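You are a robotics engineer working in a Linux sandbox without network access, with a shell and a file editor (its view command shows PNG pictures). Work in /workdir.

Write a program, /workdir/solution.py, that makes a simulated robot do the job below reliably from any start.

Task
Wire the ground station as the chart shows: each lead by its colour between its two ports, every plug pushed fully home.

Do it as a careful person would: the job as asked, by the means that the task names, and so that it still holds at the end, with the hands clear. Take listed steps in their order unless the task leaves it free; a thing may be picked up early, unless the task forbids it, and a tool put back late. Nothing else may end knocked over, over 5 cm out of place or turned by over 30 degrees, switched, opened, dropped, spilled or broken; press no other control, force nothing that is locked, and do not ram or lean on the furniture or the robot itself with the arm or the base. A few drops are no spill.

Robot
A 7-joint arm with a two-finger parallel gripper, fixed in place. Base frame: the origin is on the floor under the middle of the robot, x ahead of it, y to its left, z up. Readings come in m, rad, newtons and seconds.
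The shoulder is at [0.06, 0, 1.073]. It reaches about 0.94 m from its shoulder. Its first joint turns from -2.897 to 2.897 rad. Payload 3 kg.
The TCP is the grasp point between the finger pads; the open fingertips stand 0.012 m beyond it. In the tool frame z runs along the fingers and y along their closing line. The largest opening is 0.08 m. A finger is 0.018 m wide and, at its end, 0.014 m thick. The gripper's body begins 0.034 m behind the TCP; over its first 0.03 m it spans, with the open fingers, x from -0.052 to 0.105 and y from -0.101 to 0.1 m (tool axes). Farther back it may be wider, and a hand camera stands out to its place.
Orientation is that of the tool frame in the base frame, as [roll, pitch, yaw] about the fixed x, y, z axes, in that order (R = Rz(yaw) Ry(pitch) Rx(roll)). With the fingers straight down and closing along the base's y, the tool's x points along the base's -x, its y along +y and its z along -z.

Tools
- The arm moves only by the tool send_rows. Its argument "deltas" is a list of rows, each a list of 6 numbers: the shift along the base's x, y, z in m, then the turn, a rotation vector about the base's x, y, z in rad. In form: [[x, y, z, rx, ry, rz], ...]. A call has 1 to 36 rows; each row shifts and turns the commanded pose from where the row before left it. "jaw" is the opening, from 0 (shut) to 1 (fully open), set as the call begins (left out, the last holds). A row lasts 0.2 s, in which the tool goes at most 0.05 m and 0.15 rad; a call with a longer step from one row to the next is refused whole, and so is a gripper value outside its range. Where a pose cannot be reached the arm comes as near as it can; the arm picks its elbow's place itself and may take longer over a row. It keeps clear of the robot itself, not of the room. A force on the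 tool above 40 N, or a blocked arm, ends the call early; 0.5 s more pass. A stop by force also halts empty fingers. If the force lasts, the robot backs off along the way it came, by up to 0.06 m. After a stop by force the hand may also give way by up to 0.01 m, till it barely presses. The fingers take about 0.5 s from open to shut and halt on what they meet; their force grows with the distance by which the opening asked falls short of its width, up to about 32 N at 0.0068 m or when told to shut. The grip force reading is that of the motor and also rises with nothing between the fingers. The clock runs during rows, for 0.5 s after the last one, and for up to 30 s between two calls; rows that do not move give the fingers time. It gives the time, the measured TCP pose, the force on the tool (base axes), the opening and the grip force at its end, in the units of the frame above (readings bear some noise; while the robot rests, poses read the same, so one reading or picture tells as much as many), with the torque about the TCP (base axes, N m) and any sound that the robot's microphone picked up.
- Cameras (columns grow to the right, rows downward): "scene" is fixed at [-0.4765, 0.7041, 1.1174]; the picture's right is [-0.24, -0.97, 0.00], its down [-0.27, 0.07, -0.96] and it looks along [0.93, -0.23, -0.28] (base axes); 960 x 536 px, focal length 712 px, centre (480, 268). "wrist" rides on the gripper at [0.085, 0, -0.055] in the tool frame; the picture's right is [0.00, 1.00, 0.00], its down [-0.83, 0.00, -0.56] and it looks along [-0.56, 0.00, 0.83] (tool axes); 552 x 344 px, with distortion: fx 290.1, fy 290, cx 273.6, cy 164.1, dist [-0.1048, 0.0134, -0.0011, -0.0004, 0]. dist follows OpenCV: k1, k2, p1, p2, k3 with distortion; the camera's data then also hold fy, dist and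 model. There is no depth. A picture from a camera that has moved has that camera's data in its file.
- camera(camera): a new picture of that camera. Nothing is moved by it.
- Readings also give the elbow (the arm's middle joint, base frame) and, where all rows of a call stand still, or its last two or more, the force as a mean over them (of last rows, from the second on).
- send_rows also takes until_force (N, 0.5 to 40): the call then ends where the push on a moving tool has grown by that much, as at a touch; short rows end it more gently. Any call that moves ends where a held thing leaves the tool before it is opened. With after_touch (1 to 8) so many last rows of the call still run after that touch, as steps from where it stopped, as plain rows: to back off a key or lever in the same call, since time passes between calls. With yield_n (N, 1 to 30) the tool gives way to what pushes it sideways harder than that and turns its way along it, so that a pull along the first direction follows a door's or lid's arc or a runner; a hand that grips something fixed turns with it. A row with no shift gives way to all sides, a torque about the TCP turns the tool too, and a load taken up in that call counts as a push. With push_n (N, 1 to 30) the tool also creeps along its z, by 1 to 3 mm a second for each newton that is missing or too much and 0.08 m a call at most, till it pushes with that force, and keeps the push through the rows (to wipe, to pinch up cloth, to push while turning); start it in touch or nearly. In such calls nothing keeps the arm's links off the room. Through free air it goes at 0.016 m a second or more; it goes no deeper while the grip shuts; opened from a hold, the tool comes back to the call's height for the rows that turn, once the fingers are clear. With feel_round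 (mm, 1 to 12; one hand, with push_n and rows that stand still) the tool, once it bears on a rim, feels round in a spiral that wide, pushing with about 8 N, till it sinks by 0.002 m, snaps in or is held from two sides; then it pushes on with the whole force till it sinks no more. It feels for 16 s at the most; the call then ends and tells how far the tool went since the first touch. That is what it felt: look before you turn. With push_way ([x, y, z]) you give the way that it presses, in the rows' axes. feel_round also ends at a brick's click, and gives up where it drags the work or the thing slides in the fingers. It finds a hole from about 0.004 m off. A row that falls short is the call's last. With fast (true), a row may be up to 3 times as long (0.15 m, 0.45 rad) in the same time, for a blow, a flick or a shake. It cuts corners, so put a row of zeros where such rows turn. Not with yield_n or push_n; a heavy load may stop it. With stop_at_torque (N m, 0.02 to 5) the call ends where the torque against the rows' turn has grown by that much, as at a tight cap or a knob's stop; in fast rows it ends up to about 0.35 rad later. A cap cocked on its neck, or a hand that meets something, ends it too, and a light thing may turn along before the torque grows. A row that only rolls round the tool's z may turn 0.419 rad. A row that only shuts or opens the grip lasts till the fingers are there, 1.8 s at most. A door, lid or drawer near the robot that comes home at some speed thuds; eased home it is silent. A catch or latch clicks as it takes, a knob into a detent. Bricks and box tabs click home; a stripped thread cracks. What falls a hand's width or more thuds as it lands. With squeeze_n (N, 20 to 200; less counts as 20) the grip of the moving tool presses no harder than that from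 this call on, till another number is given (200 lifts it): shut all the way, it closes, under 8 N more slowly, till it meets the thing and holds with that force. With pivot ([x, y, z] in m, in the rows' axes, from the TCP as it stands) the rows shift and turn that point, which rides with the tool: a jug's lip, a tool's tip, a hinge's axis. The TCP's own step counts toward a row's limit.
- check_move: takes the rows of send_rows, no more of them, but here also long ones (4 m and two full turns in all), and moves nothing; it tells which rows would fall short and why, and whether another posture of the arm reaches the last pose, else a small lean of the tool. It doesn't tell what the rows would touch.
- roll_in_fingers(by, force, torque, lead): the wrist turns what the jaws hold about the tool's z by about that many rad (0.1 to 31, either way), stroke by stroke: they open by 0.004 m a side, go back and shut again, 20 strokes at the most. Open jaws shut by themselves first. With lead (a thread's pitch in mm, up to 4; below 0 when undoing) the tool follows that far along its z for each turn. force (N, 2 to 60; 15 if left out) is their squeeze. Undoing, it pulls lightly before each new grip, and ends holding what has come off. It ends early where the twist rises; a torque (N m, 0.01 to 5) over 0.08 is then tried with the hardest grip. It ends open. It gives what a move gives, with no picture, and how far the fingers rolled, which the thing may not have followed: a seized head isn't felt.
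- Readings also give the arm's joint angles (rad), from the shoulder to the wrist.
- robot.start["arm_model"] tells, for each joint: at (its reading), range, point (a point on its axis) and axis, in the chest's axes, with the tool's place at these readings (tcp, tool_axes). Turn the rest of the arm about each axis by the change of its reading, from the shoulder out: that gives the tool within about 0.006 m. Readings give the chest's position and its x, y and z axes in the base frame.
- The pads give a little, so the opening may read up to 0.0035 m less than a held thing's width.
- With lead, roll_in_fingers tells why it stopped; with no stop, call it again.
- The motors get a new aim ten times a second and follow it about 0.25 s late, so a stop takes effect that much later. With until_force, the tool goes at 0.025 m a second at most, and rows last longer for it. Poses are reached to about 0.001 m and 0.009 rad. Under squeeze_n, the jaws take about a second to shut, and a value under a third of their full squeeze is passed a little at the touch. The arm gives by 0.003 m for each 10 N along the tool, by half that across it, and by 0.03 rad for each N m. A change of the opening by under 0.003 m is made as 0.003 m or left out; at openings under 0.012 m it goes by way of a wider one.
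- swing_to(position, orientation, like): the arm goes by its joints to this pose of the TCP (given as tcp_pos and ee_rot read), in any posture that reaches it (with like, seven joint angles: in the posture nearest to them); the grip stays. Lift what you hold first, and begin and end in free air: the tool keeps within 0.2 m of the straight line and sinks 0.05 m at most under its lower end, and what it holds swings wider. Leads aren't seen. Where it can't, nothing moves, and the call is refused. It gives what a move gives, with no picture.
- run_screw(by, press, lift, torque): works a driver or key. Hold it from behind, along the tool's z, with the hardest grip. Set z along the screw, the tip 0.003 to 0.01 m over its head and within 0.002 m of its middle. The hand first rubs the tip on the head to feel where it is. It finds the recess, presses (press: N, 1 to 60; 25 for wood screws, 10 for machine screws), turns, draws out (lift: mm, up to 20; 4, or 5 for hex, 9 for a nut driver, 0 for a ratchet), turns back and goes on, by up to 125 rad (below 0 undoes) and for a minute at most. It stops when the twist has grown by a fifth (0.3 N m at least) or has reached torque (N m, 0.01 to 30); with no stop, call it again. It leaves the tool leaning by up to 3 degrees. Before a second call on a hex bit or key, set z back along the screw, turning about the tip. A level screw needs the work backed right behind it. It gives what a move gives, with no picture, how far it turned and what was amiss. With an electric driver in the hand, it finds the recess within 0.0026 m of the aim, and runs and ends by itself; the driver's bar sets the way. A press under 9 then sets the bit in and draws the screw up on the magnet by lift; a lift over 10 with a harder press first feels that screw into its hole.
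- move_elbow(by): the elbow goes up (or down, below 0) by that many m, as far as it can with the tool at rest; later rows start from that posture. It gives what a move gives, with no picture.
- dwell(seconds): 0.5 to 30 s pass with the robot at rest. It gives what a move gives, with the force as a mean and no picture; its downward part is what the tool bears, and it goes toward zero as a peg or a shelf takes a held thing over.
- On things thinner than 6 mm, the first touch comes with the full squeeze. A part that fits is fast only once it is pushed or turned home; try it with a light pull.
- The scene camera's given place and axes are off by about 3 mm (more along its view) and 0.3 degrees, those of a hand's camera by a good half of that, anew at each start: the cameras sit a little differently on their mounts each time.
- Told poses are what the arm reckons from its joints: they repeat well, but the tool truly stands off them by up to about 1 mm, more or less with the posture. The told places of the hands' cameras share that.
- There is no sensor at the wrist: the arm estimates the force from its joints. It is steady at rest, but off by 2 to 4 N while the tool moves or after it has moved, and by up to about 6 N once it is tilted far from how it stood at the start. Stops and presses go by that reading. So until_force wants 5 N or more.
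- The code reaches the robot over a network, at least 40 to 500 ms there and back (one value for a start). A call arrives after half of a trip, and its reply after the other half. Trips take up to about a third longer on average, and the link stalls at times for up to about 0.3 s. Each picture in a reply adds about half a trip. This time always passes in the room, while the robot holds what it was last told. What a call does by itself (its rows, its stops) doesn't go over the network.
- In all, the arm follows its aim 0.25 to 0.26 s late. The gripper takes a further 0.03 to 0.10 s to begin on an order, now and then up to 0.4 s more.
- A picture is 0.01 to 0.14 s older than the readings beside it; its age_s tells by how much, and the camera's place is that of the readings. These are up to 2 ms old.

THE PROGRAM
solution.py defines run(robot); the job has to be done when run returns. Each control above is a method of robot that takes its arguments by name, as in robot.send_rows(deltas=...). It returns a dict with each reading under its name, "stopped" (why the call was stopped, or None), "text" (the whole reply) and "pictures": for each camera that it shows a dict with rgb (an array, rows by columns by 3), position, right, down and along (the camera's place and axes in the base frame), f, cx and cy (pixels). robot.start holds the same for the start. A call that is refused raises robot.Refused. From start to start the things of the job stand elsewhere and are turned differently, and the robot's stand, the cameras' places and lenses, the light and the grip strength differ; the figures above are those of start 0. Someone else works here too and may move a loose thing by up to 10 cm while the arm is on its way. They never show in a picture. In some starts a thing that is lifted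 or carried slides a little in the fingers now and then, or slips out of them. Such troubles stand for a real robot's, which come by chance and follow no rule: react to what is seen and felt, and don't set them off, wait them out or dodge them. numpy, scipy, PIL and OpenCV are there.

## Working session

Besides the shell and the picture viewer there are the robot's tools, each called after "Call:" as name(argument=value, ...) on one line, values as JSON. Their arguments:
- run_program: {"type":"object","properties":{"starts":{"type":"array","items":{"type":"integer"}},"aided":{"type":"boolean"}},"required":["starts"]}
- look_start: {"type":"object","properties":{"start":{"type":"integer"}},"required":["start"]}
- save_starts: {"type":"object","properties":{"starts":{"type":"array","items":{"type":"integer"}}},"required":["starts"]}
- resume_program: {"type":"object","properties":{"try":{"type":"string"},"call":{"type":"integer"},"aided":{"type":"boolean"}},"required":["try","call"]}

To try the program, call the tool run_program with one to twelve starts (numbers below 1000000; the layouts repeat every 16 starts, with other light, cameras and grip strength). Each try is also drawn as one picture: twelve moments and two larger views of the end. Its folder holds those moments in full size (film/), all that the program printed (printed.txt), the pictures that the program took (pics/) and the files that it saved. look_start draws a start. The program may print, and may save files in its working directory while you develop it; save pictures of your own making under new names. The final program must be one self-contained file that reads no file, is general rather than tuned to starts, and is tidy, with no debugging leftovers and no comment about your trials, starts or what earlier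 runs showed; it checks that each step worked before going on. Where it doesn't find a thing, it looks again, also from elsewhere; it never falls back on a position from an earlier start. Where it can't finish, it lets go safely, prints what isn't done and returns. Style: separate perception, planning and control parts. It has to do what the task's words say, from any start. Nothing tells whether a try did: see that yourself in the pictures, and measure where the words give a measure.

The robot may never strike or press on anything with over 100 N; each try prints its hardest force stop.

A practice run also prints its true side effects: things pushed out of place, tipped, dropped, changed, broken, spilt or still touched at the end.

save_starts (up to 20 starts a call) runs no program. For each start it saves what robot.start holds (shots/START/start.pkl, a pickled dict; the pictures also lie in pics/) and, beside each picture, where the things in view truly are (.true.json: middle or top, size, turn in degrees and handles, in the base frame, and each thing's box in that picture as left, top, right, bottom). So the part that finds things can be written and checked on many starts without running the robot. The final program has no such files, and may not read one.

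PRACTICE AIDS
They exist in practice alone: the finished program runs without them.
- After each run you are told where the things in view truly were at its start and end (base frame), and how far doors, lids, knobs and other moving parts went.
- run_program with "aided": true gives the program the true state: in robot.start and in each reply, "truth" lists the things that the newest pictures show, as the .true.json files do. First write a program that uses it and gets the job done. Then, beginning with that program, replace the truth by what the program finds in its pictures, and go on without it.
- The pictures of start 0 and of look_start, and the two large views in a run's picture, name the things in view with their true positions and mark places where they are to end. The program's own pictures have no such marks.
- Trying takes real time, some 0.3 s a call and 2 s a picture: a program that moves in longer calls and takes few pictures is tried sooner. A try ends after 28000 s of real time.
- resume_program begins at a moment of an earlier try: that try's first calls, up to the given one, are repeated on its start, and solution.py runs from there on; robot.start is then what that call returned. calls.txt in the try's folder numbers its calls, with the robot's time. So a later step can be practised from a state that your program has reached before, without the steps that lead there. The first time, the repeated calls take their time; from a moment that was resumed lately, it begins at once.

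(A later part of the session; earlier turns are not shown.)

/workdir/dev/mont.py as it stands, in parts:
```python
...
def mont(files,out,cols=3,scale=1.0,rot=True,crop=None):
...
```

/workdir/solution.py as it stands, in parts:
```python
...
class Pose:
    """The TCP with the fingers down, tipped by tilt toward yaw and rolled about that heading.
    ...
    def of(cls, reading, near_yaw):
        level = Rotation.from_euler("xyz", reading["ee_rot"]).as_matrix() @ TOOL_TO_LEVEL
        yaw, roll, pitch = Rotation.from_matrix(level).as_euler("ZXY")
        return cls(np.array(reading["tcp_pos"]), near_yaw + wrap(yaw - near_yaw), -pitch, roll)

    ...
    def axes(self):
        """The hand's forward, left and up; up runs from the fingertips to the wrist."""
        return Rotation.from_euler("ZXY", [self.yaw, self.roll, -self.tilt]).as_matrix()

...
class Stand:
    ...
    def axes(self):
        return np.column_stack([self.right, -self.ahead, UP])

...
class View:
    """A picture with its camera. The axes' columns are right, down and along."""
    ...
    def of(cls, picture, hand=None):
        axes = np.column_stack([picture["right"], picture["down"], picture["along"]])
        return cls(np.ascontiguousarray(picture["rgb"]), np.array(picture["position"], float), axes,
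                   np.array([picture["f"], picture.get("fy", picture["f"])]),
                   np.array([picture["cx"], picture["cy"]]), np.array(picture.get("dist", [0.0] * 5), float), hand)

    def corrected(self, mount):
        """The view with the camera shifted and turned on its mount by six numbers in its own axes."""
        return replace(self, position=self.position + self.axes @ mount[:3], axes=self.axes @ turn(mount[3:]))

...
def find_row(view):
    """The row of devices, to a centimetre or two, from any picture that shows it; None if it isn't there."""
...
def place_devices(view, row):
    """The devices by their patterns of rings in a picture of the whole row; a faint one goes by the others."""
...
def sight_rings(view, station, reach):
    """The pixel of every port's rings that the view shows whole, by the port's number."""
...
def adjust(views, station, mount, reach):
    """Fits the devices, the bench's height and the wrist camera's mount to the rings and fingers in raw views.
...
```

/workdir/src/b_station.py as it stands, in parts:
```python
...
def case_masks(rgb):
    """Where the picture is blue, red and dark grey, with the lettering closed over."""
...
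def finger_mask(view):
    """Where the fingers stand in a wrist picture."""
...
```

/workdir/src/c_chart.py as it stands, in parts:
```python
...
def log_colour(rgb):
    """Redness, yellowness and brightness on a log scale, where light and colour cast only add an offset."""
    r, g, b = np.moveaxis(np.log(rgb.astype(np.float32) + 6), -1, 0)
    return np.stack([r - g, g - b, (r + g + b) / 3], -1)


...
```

View /workdir/runs/042_start280/film.png

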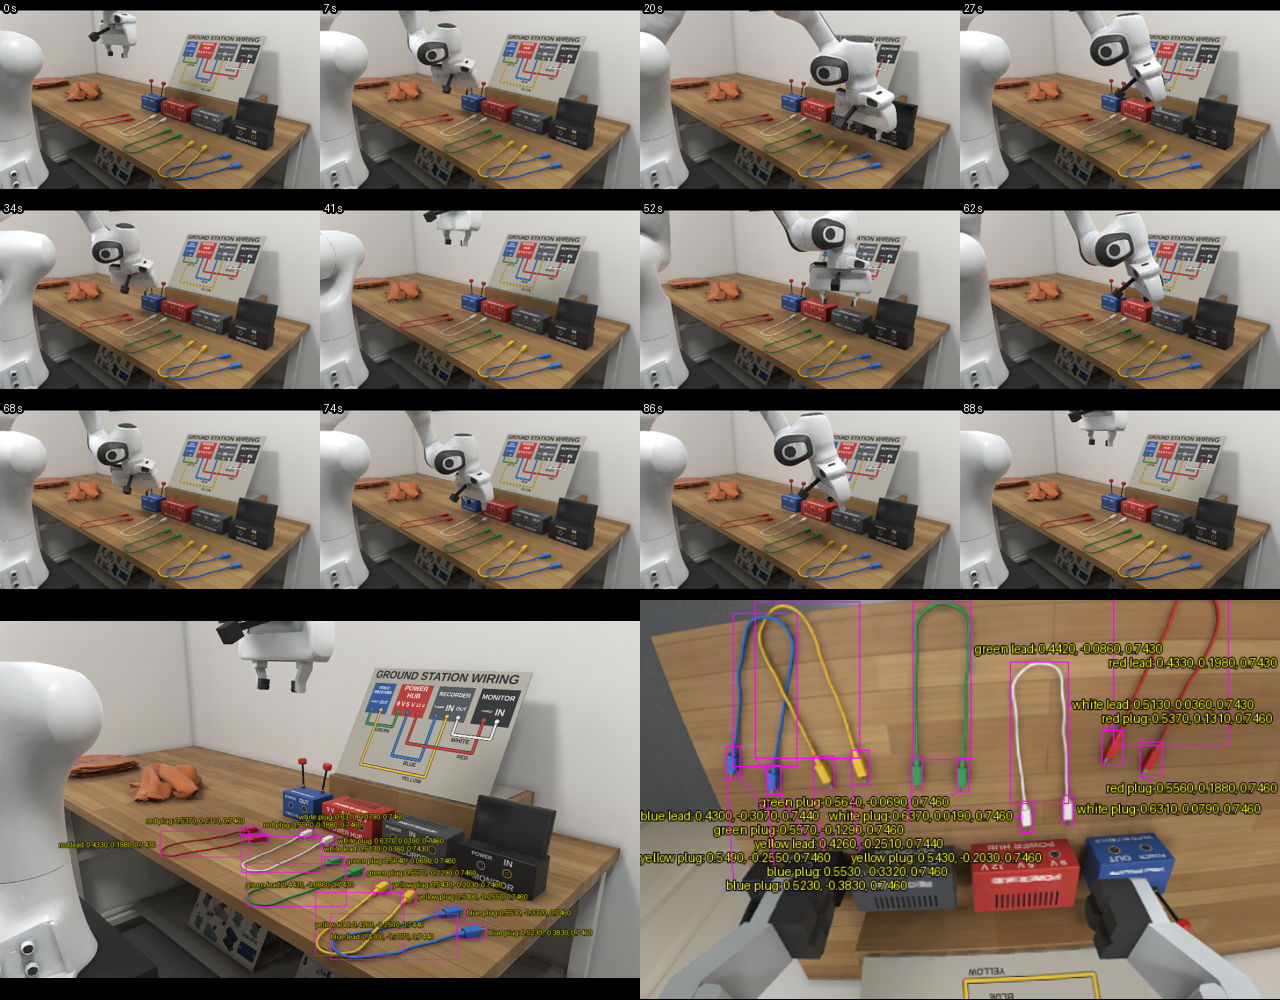

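```bash
cd /workdir; ls runs/042_start280/pics; cat runs/042_start280/calls.txt | head -70; cat dev/mont.py; ls shots | tr '\n' ' '
```

```text
000_scene.json
000_scene.png
000_wrist.json
000_wrist.png
002_wrist.json
002_wrist.png
005_wrist.json
005_wrist.png
007_wrist.json
007_wrist.png
009_wrist.json
009_wrist.png
012_wrist.json
012_wrist.png
014_wrist.json
014_wrist.png
016_wrist.json
016_wrist.png
019_wrist.json
019_wrist.png
021_wrist.json
021_wrist.png
025_wrist.json
025_wrist.png
028_wrist.json
028_wrist.png
030_wrist.json
030_wrist.png
032_wrist.json
032_wrist.png
038_wrist.json
038_wrist.png
040_wrist.json
040_wrist.png
043_wrist.json
043_wrist.png
045_wrist.json
045_wrist.png
047_wrist.json
047_wrist.png
051_wrist.json
051_wrist.png
054_wrist.json
054_wrist.png
056_wrist.json
056_wrist.png
058_wrist.json
058_wrist.png
061_wrist.json
061_wrist.png
063_wrist.json
063_wrist.png
065_wrist.json
065_wrist.png
068_wrist.json
068_wrist.png
070_wrist.json
070_wrist.png
1 3.1 s send_rows
2 3.3 s camera
3 7.3 s send_rows
4 7.4 s camera
5 9.2 s send_rows
6 9.3 s camera
7 12.0 s send_rows
8 12.2 s camera
9 14.1 s send_rows
10 14.3 s camera
11 15.8 s send_rows
12 16.0 s camera
13 18.1 s send_rows
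14 18.3 s camera
15 20.4 s send_rows
16 20.6 s camera
17 22.1 s send_rows
18 22.2 s camera
19 27.0 s send_rows
20 29.3 s send_rows
21 29.4 s camera
22 34.0 s send_rows
23 34.1 s camera
24 35.9 s send_rows
25 36.0 s camera
26 37.9 s send_rows
27 38.1 s camera
28 40.6 s send_rows
29 46.0 s swing_to
30 48.1 s send_rows
31 48.2 s camera
32 49.8 s send_rows
33 49.9 s camera
34 52.2 s send_rows
35 52.3 s camera
36 54.5 s send_rows
37 54.6 s camera
38 56.9 s send_rows
39 57.0 s camera
40 61.7 s send_rows
41 63.5 s send_rows
42 63.7 s camera
43 67.6 s send_rows
44 67.8 s camera
45 69.6 s send_rows
46 69.8 s camera
47 71.7 s send_rows
48 71.8 s camera
49 73.9 s send_rows
50 74.1 s camera
51 75.6 s send_rows
52 75.8 s camera
53 77.9 s send_rows
54 78.1 s camera
55 80.2 s send_rows
56 80.4 s camera
57 81.9 s send_rows
58 82.1 s camera
59 85.7 s send_rows
60 88.0 s send_rows
import sys,glob
from PIL import Image, ImageDraw
def mont(files,out,cols=3,scale=1.0,rot=True,crop=None):
    ims=[]
    for f in files:
        im=Image.open(f).convert('RGB') if isinstance(f,str) else Image.fromarray(f)
        if rot and im.size==(552,344): im=im.rotate(180)
        if crop: im=im.crop(crop)
        im=im.resize((int(im.width*scale),int(im.height*scale)),Image.LANCZOS)
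        if isinstance(f,str): ImageDraw.Draw(im).text((3,3),f.split('/')[-1],fill=(255,0,255))
        ims.append(im)
    w=max(i.width for i in ims);h=max(i.height for i in ims)
    M=Image.new('RGB',(w*cols,h*((len(ims)+cols-1)//cols)))
    for k,i in enumerate(ims): M.paste(i,((k%cols)*w,(k//cols)*h))
    M.save(out)
if __name__=='__main__':
    mont(sys.argv[4:],sys.argv[1],int(sys.argv[2]),float(sys.argv[3]))
0 1 10 11 12 13 14 15 16 17 18 19 2 20 21 22 23 24 25 26 27 28 29 3 30 31 34 39 4 42 46 5 6 7 8 9 
```

```bash
cd /workdir && cd runs/042_start280/pics && python3 /workdir/dev/mont.py /tmp/m.png 3 0.8 $(ls *_wrist.png | sed -n 2,13p); cat 002_wrist.json; cat 000_scene.json; cd /workdir; python3 - <<'E'
import glob,json
for f in sorted(glob.glob('runs/*/pics/000_scene.json')):
    j=json.load(open(f)); print(f.split('/')[1],[round(x,2) for x in j['position']],[round(x,2) for x in j['along']])
E
```

```text
{"position": [0.3859, -0.0785, 1.0129], "right": [-0.0038, 1.0, 0.0072], "down": [0.5858, -0.0036, 0.8105], "along": [0.8105, 0.0073, -0.5857], "f": 290.1, "cx": 273.6, "cy": 164.1, "fy": 290.0, "dist": [-0.1048, 0.0134, -0.0011, -0.0004, 0], "model": "radial", "age_s": 0.057}{"position": [-0.0787, -0.673, 1.1349], "right": [0.7086, -0.7056, 0.0], "down": [-0.2013, -0.2022, -0.9584], "along": [0.6763, 0.6792, -0.2853], "f": 736.3, "cx": 480.0, "cy": 268.0, "age_s": 0.04}002_start1 [0.5, -0.37, 1.17] [-0.15, 0.93, -0.34]
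003_start0 [-0.48, 0.7, 1.12] [0.93, -0.23, -0.28]
004_start0 [-0.48, 0.7, 1.12] [0.93, -0.23, -0.28]
006_start0 [-0.48, 0.7, 1.12] [0.93, -0.23, -0.28]
006_start5 [0.86, -0.31, 1.07] [-0.52, 0.82, -0.25]
008_start0 [-0.48, 0.7, 1.12] [0.93, -0.23, -0.28]
009_start0 [-0.48, 0.7, 1.12] [0.93, -0.23, -0.28]
009_start1 [0.5, -0.37, 1.17] [-0.15, 0.93, -0.34]
010_start0 [-0.48, 0.7, 1.12] [0.93, -0.23, -0.28]
010_start1 [0.5, -0.37, 1.17] [-0.15, 0.93, -0.34]
010_start11 [-0.43, 0.63, 1.06] [0.96, -0.16, -0.22]
010_start14 [-0.42, 0.43, 1.17] [0.92, -0.09, -0.38]
010_start3 [0.55, -0.36, 1.26] [-0.1, 0.88, -0.46]
010_start5 [0.86, -0.31, 1.07] [-0.52, 0.82, -0.25]
010_start6 [0.7, -0.26, 1.06] [-0.44, 0.87, -0.2]
010_start9 [-0.44, 0.78, 1.06] [0.9, -0.38, -0.2]
013_start112 [-0.37, 0.7, 1.27] [0.85, -0.21, -0.49]
013_start114 [-0.52, 0.6, 1.22] [0.89, -0.18, -0.42]
013_start116 [-0.56, 0.63, 1.09] [0.94, -0.22, -0.25]
013_start117 [-0.39, 0.41, 1.26] [0.91, 0.0, -0.42]
013_start118 [-0.49, 0.59, 1.12] [0.95, -0.11, -0.28]
013_start119 [0.48, -0.46, 1.08] [-0.14, 0.96, -0.23]
013_start120 [0.03, 0.94, 1.29] [0.42, -0.84, -0.35]
013_start121 [0.39, -0.42, 1.06] [-0.06, 0.97, -0.22]
013_start122 [-0.4, 0.73, 1.2] [0.88, -0.24, -0.41]
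013_start124 [-0.42, 0.67, 1.27] [0.87, -0.18, -0.46]
013_start125 [0.76, -0.29, 1.11] [-0.38, 0.88, -0.29]
013_start126 [-0.42, 0.41, 1.18] [0.94, -0.07, -0.34]
014_start118 [-0.49, 0.59, 1.12] [0.95, -0.11, -0.28]
014_start124 [-0.42, 0.67, 1.27] [0.87, -0.18, -0.46]
015_start129 [0.61, -0.36, 1.13] [-0.27, 0.91, -0.3]
015_start131 [-0.28, 0.6, 1.25] [0.86, -0.21, -0.45]
015_start136 [-0.0, -0.74, 1.11] [0.58, 0.77, -0.27]
015_start137 [-0.44, 0.62, 1.25] [0.88, -0.21, -0.43]
015_start139 [0.44, -0.32, 1.16] [-0.09, 0.95, -0.3]
015_start141 [-0.4, 0.44, 1.26] [0.91, -0.0, -0.42]
015_start142 [0.71, -0.38, 1.08] [-0.38, 0.89, -0.24]
015_start143 [0.81, -0.61, 1.19] [-0.45, 0.86, -0.25]
016_start144 [-0.43, 0.68, 1.26] [0.87, -0.18, -0.45]
016_start146 [-0.56, 0.47, 1.18] [0.93, -0.05, -0.37]
016_start148 [-0.59, 0.48, 1.06] [0.98, -0.07, -0.2]
016_start149 [-0.43, 0.39, 1.11] [0.97, 0.02, -0.25]
017_start160 [0.45, -0.27, 1.26] [-0.11, 0.89, -0.44]
017_start162 [0.52, -0.4, 1.16] [-0.3, 0.9, -0.32]
017_start164 [0.47, -0.37, 1.13] [-0.23, 0.92, -0.31]
017_start165 [-0.36, 0.78, 1.06] [0.9, -0.39, -0.21]
017_start167 [-0.42, 0.52, 1.2] [0.91, -0.15, -0.39]
017_start168 [0.05, -0.78, 1.11] [0.53, 0.8, -0.27]
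017_start170 [-0.41, 0.76, 1.26] [0.85, -0.27, -0.46]
017_start172 [-0.45, 0.79, 1.06] [0.92, -0.33, -0.2]
023_start168 [0.05, -0.78, 1.11] [0.53, 0.8, -0.27]
023_start170 [-0.41, 0.76, 1.26] [0.85, -0.27, -0.46]
023_start179 [0.83, -0.33, 1.09] [-0.41, 0.87, -0.26]
023_start182 [0.52, -0.32, 1.05] [-0.24, 0.95, -0.19]
023_start185 [0.77, -0.29, 1.08] [-0.52, 0.82, -0.24]
023_start187 [-0.43, 0.54, 1.12] [0.95, -0.07, -0.29]
023_start189 [0.89, -0.21, 1.12] [-0.53, 0.79, -0.32]
023_start190 [-0.39, 0.54, 1.22] [0.89, -0.2, -0.4]
025_start182 [0.52, -0.32, 1.05] [-0.24, 0.95, -0.19]
025_start193 [0.6, -0.35, 1.16] [-0.26, 0.9, -0.34]
025_start198 [-0.41, 0.78, 1.23] [0.85, -0.29, -0.43]
025_start199 [-0.33, 0.74, 1.25] [0.8, -0.38, -0.46]
025_start202 [0.67, -0.32, 1.12] [-0.33, 0.9, -0.28]
025_start207 [-0.49, 0.67, 1.15] [0.88, -0.29, -0.36]
027_start193 [0.6, -0.35, 1.16] [-0.26, 0.9, -0.34]
027_start207 [-0.49, 0.67, 1.15] [0.88, -0.29, -0.36]
027_start209 [0.74, -0.32, 1.15] [-0.4, 0.86, -0.33]
027_start211 [0.5, -0.36, 1.25] [-0.05, 0.9, -0.44]
027_start212 [0.24, -0.4, 1.1] [0.09, 0.96, -0.26]
027_start216 [0.12, 0.63, 1.15] [0.48, -0.81, -0.34]
028_start224 [0.49, -0.31, 1.09] [-0.14, 0.96, -0.25]
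028_start225 [0.47, -0.37, 1.18] [-0.12, 0.93, -0.35]
028_start226 [0.32, -0.39, 1.28] [-0.07, 0.9, -0.44]
028_start227 [0.63, -0.41, 1.06] [-0.18, 0.96, -0.2]
028_start228 [-0.48, 0.8, 1.15] [0.85, -0.41, -0.32]
028_start229 [0.42, -0.44, 1.1] [-0.07, 0.96, -0.26]
028_start230 [0.54, -0.34, 1.07] [-0.26, 0.94, -0.2]
028_start231 [-0.36, 0.65, 1.27] [0.83, -0.28, -0.48]
029_start232 [0.03, 0.57, 1.14] [0.58, -0.75, -0.32]
029_start233 [0.3, -0.42, 1.07] [0.05, 0.96, -0.26]
029_start234 [-0.38, 0.74, 1.24] [0.85, -0.25, -0.46]
029_start235 [-0.38, 0.78, 1.11] [0.9, -0.32, -0.29]
029_start236 [-0.43, 0.7, 1.23] [0.89, -0.23, -0.4]
029_start237 [0.63, -0.3, 1.21] [-0.25, 0.88, -0.4]
029_start238 [0.54, -0.43, 1.12] [-0.2, 0.94, -0.29]
029_start239 [-0.52, 0.54, 1.17] [0.91, -0.16, -0.38]
039_start246 [0.79, -0.19, 1.11] [-0.55, 0.79, -0.27]
039_start251 [-0.38, 0.8, 1.05] [0.92, -0.34, -0.21]
039_start254 [-0.34, 0.65, 1.26] [0.83, -0.31, -0.47]
039_start255 [0.48, -0.34, 1.26] [-0.25, 0.87, -0.42]
039_start267 [0.55, -0.35, 1.18] [-0.21, 0.93, -0.3]
039_start270 [-0.38, 0.51, 1.26] [0.86, -0.17, -0.48]
040_start240 [0.78, -0.24, 1.11] [-0.45, 0.85, -0.28]
040_start242 [0.29, -0.44, 1.16] [0.03, 0.95, -0.31]
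040_start244 [-0.51, 0.79, 1.06] [0.89, -0.4, -0.21]
040_start248 [0.18, 0.62, 1.24] [0.42, -0.79, -0.45]
040_start249 [-0.47, 0.44, 1.23] [0.92, -0.02, -0.39]
040_start252 [0.59, -0.3, 1.13] [-0.31, 0.9, -0.32]
041_start272 [0.37, -0.32, 1.11] [-0.02, 0.96, -0.27]
041_start273 [-0.44, 0.51, 1.07] [0.97, -0.1, -0.22]
041_start274 [-0.54, 0.57, 1.18] [0.92, -0.15, -0.36]
041_start275 [-0.3, 0.58, 1.2] [0.9, -0.2, -0.39]
041_start276 [-0.55, 0.44, 1.23] [0.92, -0.02, -0.4]
041_start277 [-0.38, 0.57, 1.25] [0.89, -0.15, -0.42]
041_start278 [-0.46, 0.51, 1.26] [0.9, -0.03, -0.44]
041_start279 [-0.46, 0.45, 1.09] [0.97, -0.09, -0.25]
042_start280 [-0.08, -0.67, 1.13] [0.68, 0.68, -0.29]
042_start281 [-0.31, 0.9, 1.23] [0.73, -0.53, -0.43]
042_start282 [-0.44, 0.49, 1.17] [0.94, 0.01, -0.34]
042_start283 [0.59, -0.3, 1.16] [-0.25, 0.92, -0.29]
042_start284 [0.4, -0.33, 1.15] [-0.12, 0.93, -0.34]
042_start285 [-0.35, 0.65, 1.24] [0.87, -0.2, -0.44]
042_start286 [-0.38, 0.5, 1.26] [0.88, -0.16, -0.45]
042_start287 [-0.52, 0.55, 1.21] [0.89, -0.17, -0.42]
```

View /tmp/m.png

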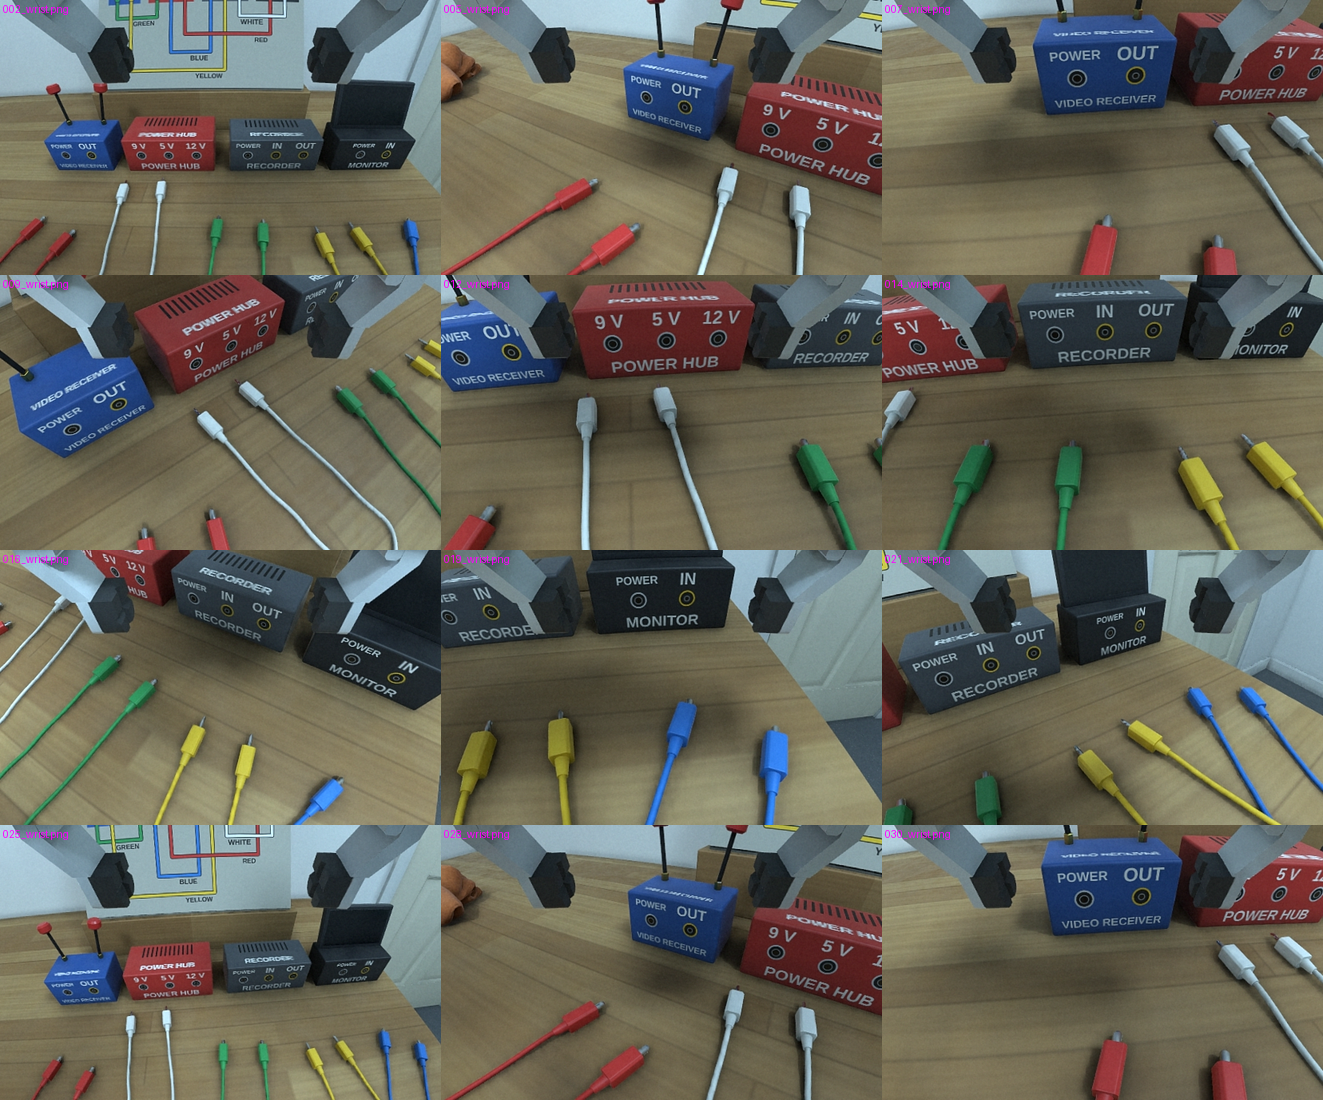

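```bash
cd /workdir && cat > dev/replay.py <<'E'
import sys,glob,json,numpy as np,cv2
sys.path.insert(0,'/workdir'); sys.dont_write_bytecode=True
import solution as S
from scipy.spatial.transform import Rotation
np.set_printoptions(precision=4,suppress=True,linewidth=160)
def wrist_views(run,n=None):
    out=[]
    for f in sorted(glob.glob(run+'/pics/*_wrist.json'),key=lambda s:int(s.split('/')[-1].split('_')[0]))[1:n]:
        j=json.load(open(f)); rgb=cv2.imread(f[:-4]+'png')[...,::-1]
        v=S.View.of(dict(j,rgb=rgb))
        a=np.arctan2(0.56,0.83); a=ANG
        tool=v.axes@np.array([[0,1,0],[-np.cos(a),0,-np.sin(a)],[-np.sin(a),0,np.cos(a)]])
        tcp=v.position-tool@np.array([0.085,0,-0.055])
        pose=S.Pose.of(dict(ee_rot=Rotation.from_matrix(tool).as_euler('xyz'),tcp_pos=tcp),0.4)
        v.hand=(pose,0.0799); out.append(v)
    return out
def scene(run):
    f=run+'/pics/000_scene.json'
    return S.View.of(dict(json.load(open(f)),rgb=cv2.imread(f[:-4]+'png')[...,::-1]))
j=json.load(open('/workdir/start0/pics/000_wrist.json')); ANG=np.arctan2(abs(j['along'][0]),abs(j['along'][2]))
if __name__=='__main__':
    run=sys.argv[1]; V=wrist_views(run,28)
    print(ANG,S.find_row(scene(run)))
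    for k in (0,9,18):
        views=V[k:k+9]; row=S.find_row(views[0]); print('row',row)
        st=S.place_devices(views[0],row); print([(s.origin,round(s.yaw,3)) for s in st.stands])
        mount=np.zeros(6)
        for reach in (0.012,0.003):
            print([sorted(S.sight_rings(v.corrected(mount),st,reach)) for v in views])
            st,mount,counts=S.adjust(views,st,mount,reach); print(mount,counts,[(s.origin,round(s.yaw,3)) for s in st.stands])
E
python3 dev/replay.py runs/042_start280
```

```text
0.5962671073970669 Stand(origin=array([0.684, 0.198, 0.74 ]), yaw=np.float64(0.0))
row Stand(origin=array([0.6872, 0.1972, 0.74  ]), yaw=np.float64(-0.10471975511965978))
[(array([0.6847, 0.1733, 0.74  ]), np.float64(-0.105)), (array([0.6682, 0.0162, 0.74  ]), np.float64(-0.105)), (array([ 0.6498, -0.1589,  0.74  ]), np.float64(-0.105)), (array([ 0.6321, -0.3279,  0.74  ]), np.float64(-0.105))]
[[2, 3], [1, 2, 3], [0, 1], [1], [1, 2, 3], [], [], [], []]
[-0.0004  0.001   0.0015 -0.0079 -0.0019  0.0008] [1, 4, 3, 3, 0, 0, 0, 0, 0, 0] [(array([0.6858, 0.1693, 0.7415]), np.float64(-0.001)), (array([0.6852, 0.0111, 0.7415]), np.float64(-0.005)), (array([ 0.6498, -0.1589,  0.7415]), np.float64(-0.081)), (array([ 0.6637, -0.3309,  0.7415]), np.float64(-0.08))]
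[[0, 1, 2, 3, 4], [0, 1, 2, 3], [0, 1, 3], [0, 1, 2, 3, 4], [0, 1, 2, 3, 4], [3], [4], [], []]
[-0.0004  0.0011  0.0015 -0.007  -0.002   0.0001] [5, 5, 4, 6, 4, 0, 0, 0, 0, 0] [(array([0.6857, 0.1693, 0.7415]), np.float64(-0.002)), (array([0.6854, 0.0111, 0.7415]), np.float64(-0.001)), (array([0.7006, 0.0346, 0.7415]), np.float64(-0.001)), (array([ 0.6834, -1.5137,  0.7415]), np.float64(-0.001))]
row Stand(origin=array([0.6832, 0.2012, 0.74  ]), yaw=np.float64(-0.10471975511965978))
[(array([0.6807, 0.1773, 0.74  ]), np.float64(-0.105)), (array([0.6642, 0.0202, 0.74  ]), np.float64(-0.105)), (array([ 0.6458, -0.1549,  0.74  ]), np.float64(-0.105)), (array([ 0.6281, -0.3239,  0.74  ]), np.float64(-0.105))]
[[], [0, 1, 2], [0, 1], [0, 1], [0, 1, 2], [], [], [], []]
[-0.0002  0.0015  0.0013 -0.0035 -0.0039  0.0007] [4, 4, 2, 0, 0, 0, 0, 0, 0, 0] [(array([0.6859, 0.1692, 0.741 ]), np.float64(-0.004)), (array([0.6831, 0.0109, 0.741 ]), np.float64(-0.055)), (array([ 0.6458, -0.1549,  0.741 ]), np.float64(-0.055)), (array([ 0.6635, -0.3271,  0.741 ]), np.float64(-0.055))]
[[0, 2, 3], [0, 1, 2, 3], [0, 1, 3], [0, 1, 2, 3], [0, 2, 3, 4], [3], [], [], []]
[-0.0003  0.0012  0.0014 -0.0067 -0.0029  0.0014] [5, 3, 4, 6, 1, 0, 0, 0, 0, 0] [(array([0.6859, 0.1692, 0.7412]), np.float64(-0.003)), (array([0.6854, 0.011 , 0.7412]), np.float64(-0.004)), (array([0.827 , 0.0475, 0.7412]), np.float64(-0.004)), (array([ 0.6851, -0.0672,  0.7412]), np.float64(-0.004))]
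row Stand(origin=array([0.6808, 0.1963, 0.74  ]), yaw=np.float64(-0.06981317007977318))
[(array([0.6791, 0.1724, 0.74  ]), np.float64(-0.07)), (array([0.6681, 0.0148, 0.74  ]), np.float64(-0.07)), (array([ 0.6558, -0.1608,  0.74  ]), np.float64(-0.07)), (array([ 0.644 , -0.3304,  0.74  ]), np.float64(-0.07))]
[[2, 3], [0, 1, 2, 3], [0, 1, 3], [0, 1], [0, 1, 2, 3], [], [], [], []]
[-0.0002  0.0011  0.0014 -0.0071 -0.0029  0.0019] [4, 4, 3, 4, 0, 0, 0, 0, 0, 0] [(array([0.6858, 0.1691, 0.7414]), np.float64(-0.005)), (array([0.6848, 0.011 , 0.7414]), np.float64(-0.007)), (array([ 0.6543, -0.1607,  0.7414]), np.float64(-0.006)), (array([ 0.6829, -0.333 ,  0.7414]), np.float64(-0.006))]
[[2, 3, 4], [0, 1, 2, 3], [0, 1, 3], [0, 1, 2, 3, 4], [0, 2, 3, 4], [3, 9], [4, 8, 9], [8, 9], [8, 9]]
[-0.0004  0.0011  0.0015 -0.0073 -0.0021  0.0001] [4, 3, 4, 6, 4, 0, 0, 0, 3, 4] [(array([0.6855, 0.1692, 0.7415]), np.float64(-0.002)), (array([0.6853, 0.0112, 0.7415]), np.float64(-0.001)), (array([ 0.6704, -0.194 ,  0.7415]), np.float64(-0.001)), (array([ 0.685 , -0.3349,  0.7415]), np.float64(0.001))]
```

```bash
cd /workdir && cat > dev/t14.py <<'E'
from replay import *
from mont import mont
ims=[]
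for run in ('042_start280','029_start232','042_start281'):
    v=wrist_views('/workdir/runs/'+run,2)[0]
    m=S.case_masks(v.rgb)
    ims+= [v.rgb,(np.dstack([m[...,1],m[...,2],m[...,0]])*255).astype(np.uint8)]
mont(ims,'/tmp/m.png',2,1.1)
# the spread of the wood's colour over all starts
import os
rows={}
for run in sorted(glob.glob('/workdir/runs/0*')):
    fs=sorted(glob.glob(run+'/pics/*_wrist.png'))
    if len(fs)<12 or not fs[0].endswith('000_wrist.png'): continue
    rgb=cv2.imread(fs[5])[...,::-1]
    c=np.median(S.log_colour(rgb[20:150]).reshape(-1,3),0)
    rows[int(run.split('start')[1])]=c
A=np.array(list(rows.values())); print(len(A),A.mean(0),A.std(0),A.min(0),A.max(0)); print(rows[280])
for k in range(3): print(sorted((round(float(c[k]),2),s) for s,c in rows.items())[:5],sorted((round(float(c[k]),2),s) for s,c in rows.items())[-5:])
E
cd dev && python3 t14.py
```

```text
98 [0.2562 0.3692 4.6508] [0.0414 0.0372 0.1137] [0.0619 0.2501 4.2892] [0.388  0.4473 4.913 ]
[0.0619 0.2501 4.6172]
[(0.06, 280), (0.14, 136), (0.19, 242), (0.2, 148), (0.2, 226)] [(0.32, 190), (0.33, 238), (0.34, 198), (0.35, 270), (0.39, 234)]
[(0.25, 280), (0.28, 124), (0.28, 226), (0.29, 136), (0.3, 167)] [(0.43, 283), (0.44, 125), (0.44, 234), (0.45, 11), (0.45, 240)]
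[(4.29, 126), (4.36, 6), (4.44, 282), (4.47, 248), (4.49, 112)] [(4.86, 164), (4.86, 172), (4.86, 179), (4.91, 168), (4.91, 225)]
```

View /tmp/m.png

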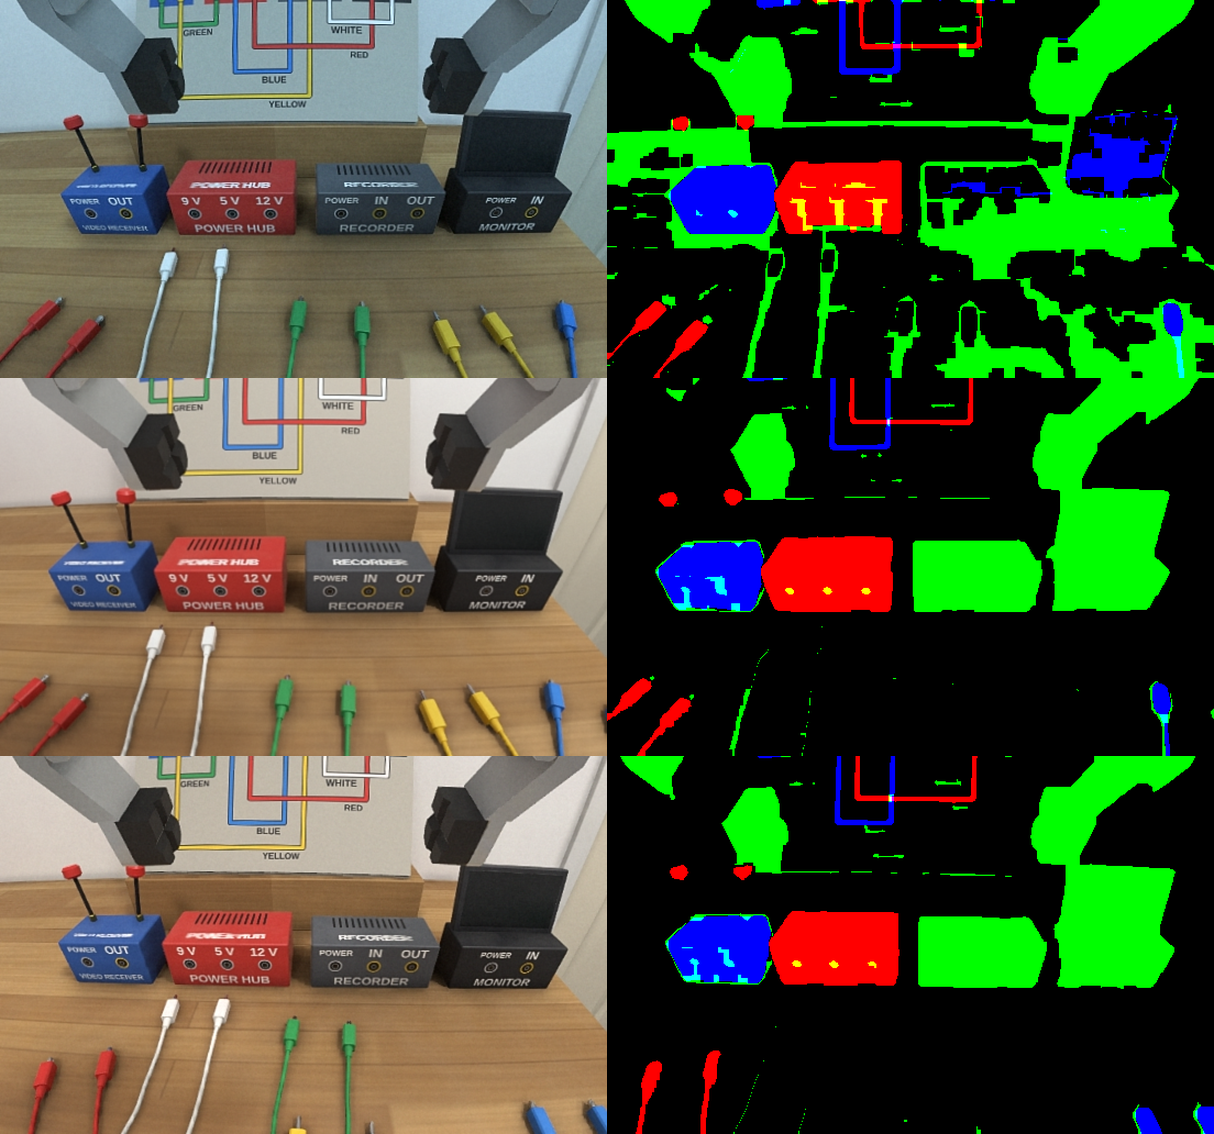

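Call:
save_starts(starts=[1000,1001,1002,1003,1004,1005,1006,1007,1008,1009,1010,1011,1012,1013,1014,1015,1016,1017,1018,1019])

```text
shots/1000: start.pkl, pics/000_scene.true.json, pics/000_wrist.true.json
shots/1001: start.pkl, pics/000_scene.true.json, pics/000_wrist.true.json
shots/1002: start.pkl, pics/000_scene.true.json, pics/000_wrist.true.json
shots/1003: start.pkl, pics/000_scene.true.json, pics/000_wrist.true.json
shots/1004: start.pkl, pics/000_scene.true.json, pics/000_wrist.true.json
shots/1005: start.pkl, pics/000_scene.true.json, pics/000_wrist.true.json
shots/1006: start.pkl, pics/000_scene.true.json, pics/000_wrist.true.json
shots/1007: start.pkl, pics/000_scene.true.json, pics/000_wrist.true.json
shots/1008: start.pkl, pics/000_scene.true.json, pics/000_wrist.true.json
shots/1009: start.pkl, pics/000_scene.true.json, pics/000_wrist.true.json
shots/1010: start.pkl, pics/000_scene.true.json, pics/000_wrist.true.json
shots/1011: start.pkl, pics/000_scene.true.json, pics/000_wrist.true.json
shots/1012: start.pkl, pics/000_scene.true.json, pics/000_wrist.true.json
shots/1013: start.pkl, pics/000_scene.true.json, pics/000_wrist.true.json
shots/1014: start.pkl, pics/000_scene.true.json, pics/000_wrist.true.json
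shots/1015: start.pkl, pics/000_scene.true.json, pics/000_wrist.true.json
shots/1016: start.pkl, pics/000_scene.true.json, pics/000_wrist.true.json
shots/1017: start.pkl, pics/000_scene.true.json, pics/000_wrist.true.json
shots/1018: start.pkl, pics/000_scene.true.json, pics/000_wrist.true.json
shots/1019: start.pkl, pics/000_scene.true.json, pics/000_wrist.true.json
```

```bash
cd /workdir; cat > dev/t15.py <<'E'
from replay import *
for run in ('042_start280','029_start232','029_start234'):
    V=wrist_views('/workdir/runs/'+run,20)
    print(run)
    for v in V[:19:2]:
        m=cv2.erode(S.finger_mask(v),np.ones((9,9)))>0
        c=S.log_colour(v.rgb)
        f=m&(c[...,2]>4.3)&(c[...,2]<5.45)
        print('  finger',np.median(c[f],0),f.sum(),' pad',np.median(c[m&(c[...,2]<4.1)],0),' wood',np.median(c[20:150].reshape(-1,3),0))
E
cd dev; python3 t15.py
```

```text
042_start280
  finger [-0.184  -0.0794  4.7783] 10162  pad [-0.1719 -0.066   3.6861]  wood [0.0622 0.2549 4.6068]
  finger [-0.1479 -0.0576  4.7973] 10106  pad [-0.1236 -0.0476  3.7369]  wood [0.0606 0.2426 4.661 ]
  finger [-0.1529 -0.0551  4.7877] 9742  pad [-0.1125 -0.0445  3.6976]  wood [0.0619 0.2501 4.6172]
  finger [-0.1967 -0.0978  5.105 ] 10063  pad [-0.1719 -0.0788  3.9785]  wood [0.0524 0.2501 4.8355]
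  finger [-0.1635 -0.0628  4.8181] 10151  pad [-0.1495 -0.0417  3.7576]  wood [0.0483 0.2504 4.6075]
  finger [-0.1488 -0.0561  4.691 ] 10097  pad [-0.1335 -0.0445  3.6429]  wood [0.0755 0.2527 4.565 ]
  finger [-0.1586 -0.0641  4.7953] 9468  pad [-0.1366 -0.0551  3.7873]  wood [0.0473 0.2165 4.6534]
  finger [-0.1394 -0.0496  4.7752] 9564  pad [-0.1372 -0.0267  3.7104]  wood [0.0612 0.2574 4.6148]
  finger [-0.1702 -0.0576  4.8261] 10095  pad [-0.1431 -0.0417  3.7904]  wood [0.0408 0.2464 4.6153]
  finger [-0.1956 -0.087   4.882 ] 10169  pad [-0.1866 -0.0817  3.8098]  wood [0.0562 0.2546 4.8085]
029_start232
  finger [0.0211 0.0258 4.9271] 9972  pad [0.0702 0.0671 3.8261]  wood [0.2471 0.3719 4.7746]
  finger [0.0747 0.0617 4.8604] 9998  pad [0.1226 0.0741 3.7769]  wood [0.2551 0.3634 4.729 ]
  finger [0.0639 0.0465 4.8488] 9774  pad [0.1306 0.0976 3.7544]  wood [0.2513 0.37   4.6931]
  finger [0.     0.0108 5.1929] 10616  pad [0.0645 0.0551 3.9383]  wood [0.2336 0.3669 4.819 ]
  finger [0.0498 0.0624 4.9714] 10149  pad [0.1072 0.1076 3.8908]  wood [0.2504 0.3635 4.6819]
  finger [ 0.     -0.0062  5.12  ] 11079  pad [0.0827 0.0488 3.9742]  wood [0.2368 0.335  4.8473]
  finger [-0.0055  0.      5.1059] 9892  pad [0.0357 0.0211 3.9885]  wood [0.2177 0.3407 4.8995]
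  finger [0.1169 0.097  4.8493] 12548  pad [0.5146 0.1231 3.7835]  wood [0.2705 0.3528 4.5897]
  finger [ 0.     -0.0055  5.1279] 11095  pad [0.0855 0.0445 3.9629]  wood [0.2231 0.3351 4.9161]
  finger [-0.0048  0.      5.118 ] 9534  pad [0.037  0.04   3.9758]  wood [0.2072 0.3102 4.8242]
029_start234
  finger [0.1476 0.0998 5.0027] 10565  pad [0.2063 0.1388 3.9711]  wood [0.3846 0.4453 4.9083]
  finger [0.1883 0.1244 4.8635] 11271  pad [0.2474 0.1476 3.8778]  wood [0.3929 0.4402 4.7701]
  finger [0.1823 0.1223 4.874 ] 10826  pad [0.2451 0.1576 3.8712]  wood [0.388  0.4447 4.7028]
  finger [0.1441 0.0972 4.8849] 10845  pad [0.2025 0.1263 3.8922]  wood [0.3671 0.4435 4.832 ]
  finger [0.1832 0.1442 4.8698] 11289  pad [0.2348 0.1733 3.8207]  wood [0.3847 0.4418 4.6759]
  finger [0.1358 0.0765 5.0999] 11431  pad [0.2196 0.1361 3.9899]  wood [0.3677 0.4128 4.8975]
  finger [0.1366 0.0746 5.1043] 10208  pad [0.2231 0.1366 3.9343]  wood [0.3532 0.4182 4.9905]
  finger [0.2072 0.1417 4.8945] 13449  pad [0.4838 0.0339 3.8025]  wood [0.3953 0.4353 4.6537]
  finger [0.1352 0.077  5.0526] 11284  pad [0.2308 0.1388 3.9744]  wood [0.3586 0.4144 4.965 ]
  finger [0.1342 0.0854 5.0802] 10999  pad [0.2103 0.1476 3.9108]  wood [0.3417 0.3918 4.8884]
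```

Call:
save_starts(starts=[1020,1021,1022,1023,1024,1025,1026,1027,1028,1029,1030,1031,1032,1033,1034,1035,1036,1037,1038,1039])

```text
shots/1020: start.pkl, pics/000_scene.true.json, pics/000_wrist.true.json
shots/1021: start.pkl, pics/000_scene.true.json, pics/000_wrist.true.json
shots/1022: start.pkl, pics/000_scene.true.json, pics/000_wrist.true.json
shots/1023: start.pkl, pics/000_scene.true.json, pics/000_wrist.true.json
shots/1024: start.pkl, pics/000_scene.true.json, pics/000_wrist.true.json
shots/1025: start.pkl, pics/000_scene.true.json, pics/000_wrist.true.json
shots/1026: start.pkl, pics/000_scene.true.json, pics/000_wrist.true.json
shots/1027: start.pkl, pics/000_scene.true.json, pics/000_wrist.true.json
shots/1028: start.pkl, pics/000_scene.true.json, pics/000_wrist.true.json
shots/1029: start.pkl, pics/000_scene.true.json, pics/000_wrist.true.json
shots/1030: start.pkl, pics/000_scene.true.json, pics/000_wrist.true.json
shots/1031: start.pkl, pics/000_scene.true.json, pics/000_wrist.true.json
shots/1032: start.pkl, pics/000_scene.true.json, pics/000_wrist.true.json
shots/1033: start.pkl, pics/000_scene.true.json, pics/000_wrist.true.json
shots/1034: start.pkl, pics/000_scene.true.json, pics/000_wrist.true.json
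shots/1035: start.pkl, pics/000_scene.true.json, pics/000_wrist.true.json
shots/1036: start.pkl, pics/000_scene.true.json, pics/000_wrist.true.json
shots/1037: start.pkl, pics/000_scene.true.json, pics/000_wrist.true.json
shots/1038: start.pkl, pics/000_scene.true.json, pics/000_wrist.true.json
shots/1039: start.pkl, pics/000_scene.true.json, pics/000_wrist.true.json
```

Call:
save_starts(starts=[1040,1041,1042,1043,1044,1045,1046,1047,1048,1049,1050,1051,1052,1053,1054,1055,1056,1057,1058,1059])

```text
shots/1040: start.pkl, pics/000_scene.true.json, pics/000_wrist.true.json
shots/1041: start.pkl, pics/000_scene.true.json, pics/000_wrist.true.json
shots/1042: start.pkl, pics/000_scene.true.json, pics/000_wrist.true.json
shots/1043: start.pkl, pics/000_scene.true.json, pics/000_wrist.true.json
shots/1044: start.pkl, pics/000_scene.true.json, pics/000_wrist.true.json
shots/1045: start.pkl, pics/000_scene.true.json, pics/000_wrist.true.json
shots/1046: start.pkl, pics/000_scene.true.json, pics/000_wrist.true.json
shots/1047: start.pkl, pics/000_scene.true.json, pics/000_wrist.true.json
shots/1048: start.pkl, pics/000_scene.true.json, pics/000_wrist.true.json
shots/1049: start.pkl, pics/000_scene.true.json, pics/000_wrist.true.json
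shots/1050: start.pkl, pics/000_scene.true.json, pics/000_wrist.true.json
shots/1051: start.pkl, pics/000_scene.true.json, pics/000_wrist.true.json
shots/1052: start.pkl, pics/000_scene.true.json, pics/000_wrist.true.json
shots/1053: start.pkl, pics/000_scene.true.json, pics/000_wrist.true.json
shots/1054: start.pkl, pics/000_scene.true.json, pics/000_wrist.true.json
shots/1055: start.pkl, pics/000_scene.true.json, pics/000_wrist.true.json
shots/1056: start.pkl, pics/000_scene.true.json, pics/000_wrist.true.json
shots/1057: start.pkl, pics/000_scene.true.json, pics/000_wrist.true.json
shots/1058: start.pkl, pics/000_scene.true.json, pics/000_wrist.true.json
shots/1059: start.pkl, pics/000_scene.true.json, pics/000_wrist.true.json
```

Call:
save_starts(starts=[1060,1061,1062,1063,1064,1065,1066,1067,1068,1069,1070,1071,1072,1073,1074,1075,1076,1077,1078,1079])

```text
shots/1060: start.pkl, pics/000_scene.true.json, pics/000_wrist.true.json
shots/1061: start.pkl, pics/000_scene.true.json, pics/000_wrist.true.json
shots/1062: start.pkl, pics/000_scene.true.json, pics/000_wrist.true.json
shots/1063: start.pkl, pics/000_scene.true.json, pics/000_wrist.true.json
shots/1064: start.pkl, pics/000_scene.true.json, pics/000_wrist.true.json
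shots/1065: start.pkl, pics/000_scene.true.json, pics/000_wrist.true.json
shots/1066: start.pkl, pics/000_scene.true.json, pics/000_wrist.true.json
shots/1067: start.pkl, pics/000_scene.true.json, pics/000_wrist.true.json
shots/1068: start.pkl, pics/000_scene.true.json, pics/000_wrist.true.json
shots/1069: start.pkl, pics/000_scene.true.json, pics/000_wrist.true.json
shots/1070: start.pkl, pics/000_scene.true.json, pics/000_wrist.true.json
shots/1071: start.pkl, pics/000_scene.true.json, pics/000_wrist.true.json
shots/1072: start.pkl, pics/000_scene.true.json, pics/000_wrist.true.json
shots/1073: start.pkl, pics/000_scene.true.json, pics/000_wrist.true.json
shots/1074: start.pkl, pics/000_scene.true.json, pics/000_wrist.true.json
shots/1075: start.pkl, pics/000_scene.true.json, pics/000_wrist.true.json
shots/1076: start.pkl, pics/000_scene.true.json, pics/000_wrist.true.json
shots/1077: start.pkl, pics/000_scene.true.json, pics/000_wrist.true.json
shots/1078: start.pkl, pics/000_scene.true.json, pics/000_wrist.true.json
shots/1079: start.pkl, pics/000_scene.true.json, pics/000_wrist.true.json
```

Call:
save_starts(starts=[1080,1081,1082,1083,1084,1085,1086,1087,1088,1089,1090,1091,1092,1093,1094,1095,1096,1097,1098,1099])

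```text
shots/1080: start.pkl, pics/000_scene.true.json, pics/000_wrist.true.json
shots/1081: start.pkl, pics/000_scene.true.json, pics/000_wrist.true.json
shots/1082: start.pkl, pics/000_scene.true.json, pics/000_wrist.true.json
shots/1083: start.pkl, pics/000_scene.true.json, pics/000_wrist.true.json
shots/1084: start.pkl, pics/000_scene.true.json, pics/000_wrist.true.json
shots/1085: start.pkl, pics/000_scene.true.json, pics/000_wrist.true.json
shots/1086: start.pkl, pics/000_scene.true.json, pics/000_wrist.true.json
shots/1087: start.pkl, pics/000_scene.true.json, pics/000_wrist.true.json
shots/1088: start.pkl, pics/000_scene.true.json, pics/000_wrist.true.json
shots/1089: start.pkl, pics/000_scene.true.json, pics/000_wrist.true.json
shots/1090: start.pkl, pics/000_scene.true.json, pics/000_wrist.true.json
shots/1091: start.pkl, pics/000_scene.true.json, pics/000_wrist.true.json
shots/1092: start.pkl, pics/000_scene.true.json, pics/000_wrist.true.json
shots/1093: start.pkl, pics/000_scene.true.json, pics/000_wrist.true.json
shots/1094: start.pkl, pics/000_scene.true.json, pics/000_wrist.true.json
shots/1095: start.pkl, pics/000_scene.true.json, pics/000_wrist.true.json
shots/1096: start.pkl, pics/000_scene.true.json, pics/000_wrist.true.json
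shots/1097: start.pkl, pics/000_scene.true.json, pics/000_wrist.true.json
shots/1098: start.pkl, pics/000_scene.true.json, pics/000_wrist.true.json
shots/1099: start.pkl, pics/000_scene.true.json, pics/000_wrist.true.json
```

Call:
save_starts(starts=[1100,1101,1102,1103,1104,1105,1106,1107,1108,1109,1110,1111,1112,1113,1114,1115,1116,1117,1118,1119])

```text
shots/1100: start.pkl, pics/000_scene.true.json, pics/000_wrist.true.json
shots/1101: start.pkl, pics/000_scene.true.json, pics/000_wrist.true.json
shots/1102: start.pkl, pics/000_scene.true.json, pics/000_wrist.true.json
shots/1103: start.pkl, pics/000_scene.true.json, pics/000_wrist.true.json
shots/1104: start.pkl, pics/000_scene.true.json, pics/000_wrist.true.json
shots/1105: start.pkl, pics/000_scene.true.json, pics/000_wrist.true.json
shots/1106: start.pkl, pics/000_scene.true.json, pics/000_wrist.true.json
shots/1107: start.pkl, pics/000_scene.true.json, pics/000_wrist.true.json
shots/1108: start.pkl, pics/000_scene.true.json, pics/000_wrist.true.json
shots/1109: start.pkl, pics/000_scene.true.json, pics/000_wrist.true.json
shots/1110: start.pkl, pics/000_scene.true.json, pics/000_wrist.true.json
shots/1111: start.pkl, pics/000_scene.true.json, pics/000_wrist.true.json
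shots/1112: start.pkl, pics/000_scene.true.json, pics/000_wrist.true.json
shots/1113: start.pkl, pics/000_scene.true.json, pics/000_wrist.true.json
shots/1114: start.pkl, pics/000_scene.true.json, pics/000_wrist.true.json
shots/1115: start.pkl, pics/000_scene.true.json, pics/000_wrist.true.json
shots/1116: start.pkl, pics/000_scene.true.json, pics/000_wrist.true.json
shots/1117: start.pkl, pics/000_scene.true.json, pics/000_wrist.true.json
shots/1118: start.pkl, pics/000_scene.true.json, pics/000_wrist.true.json
shots/1119: start.pkl, pics/000_scene.true.json, pics/000_wrist.true.json
```

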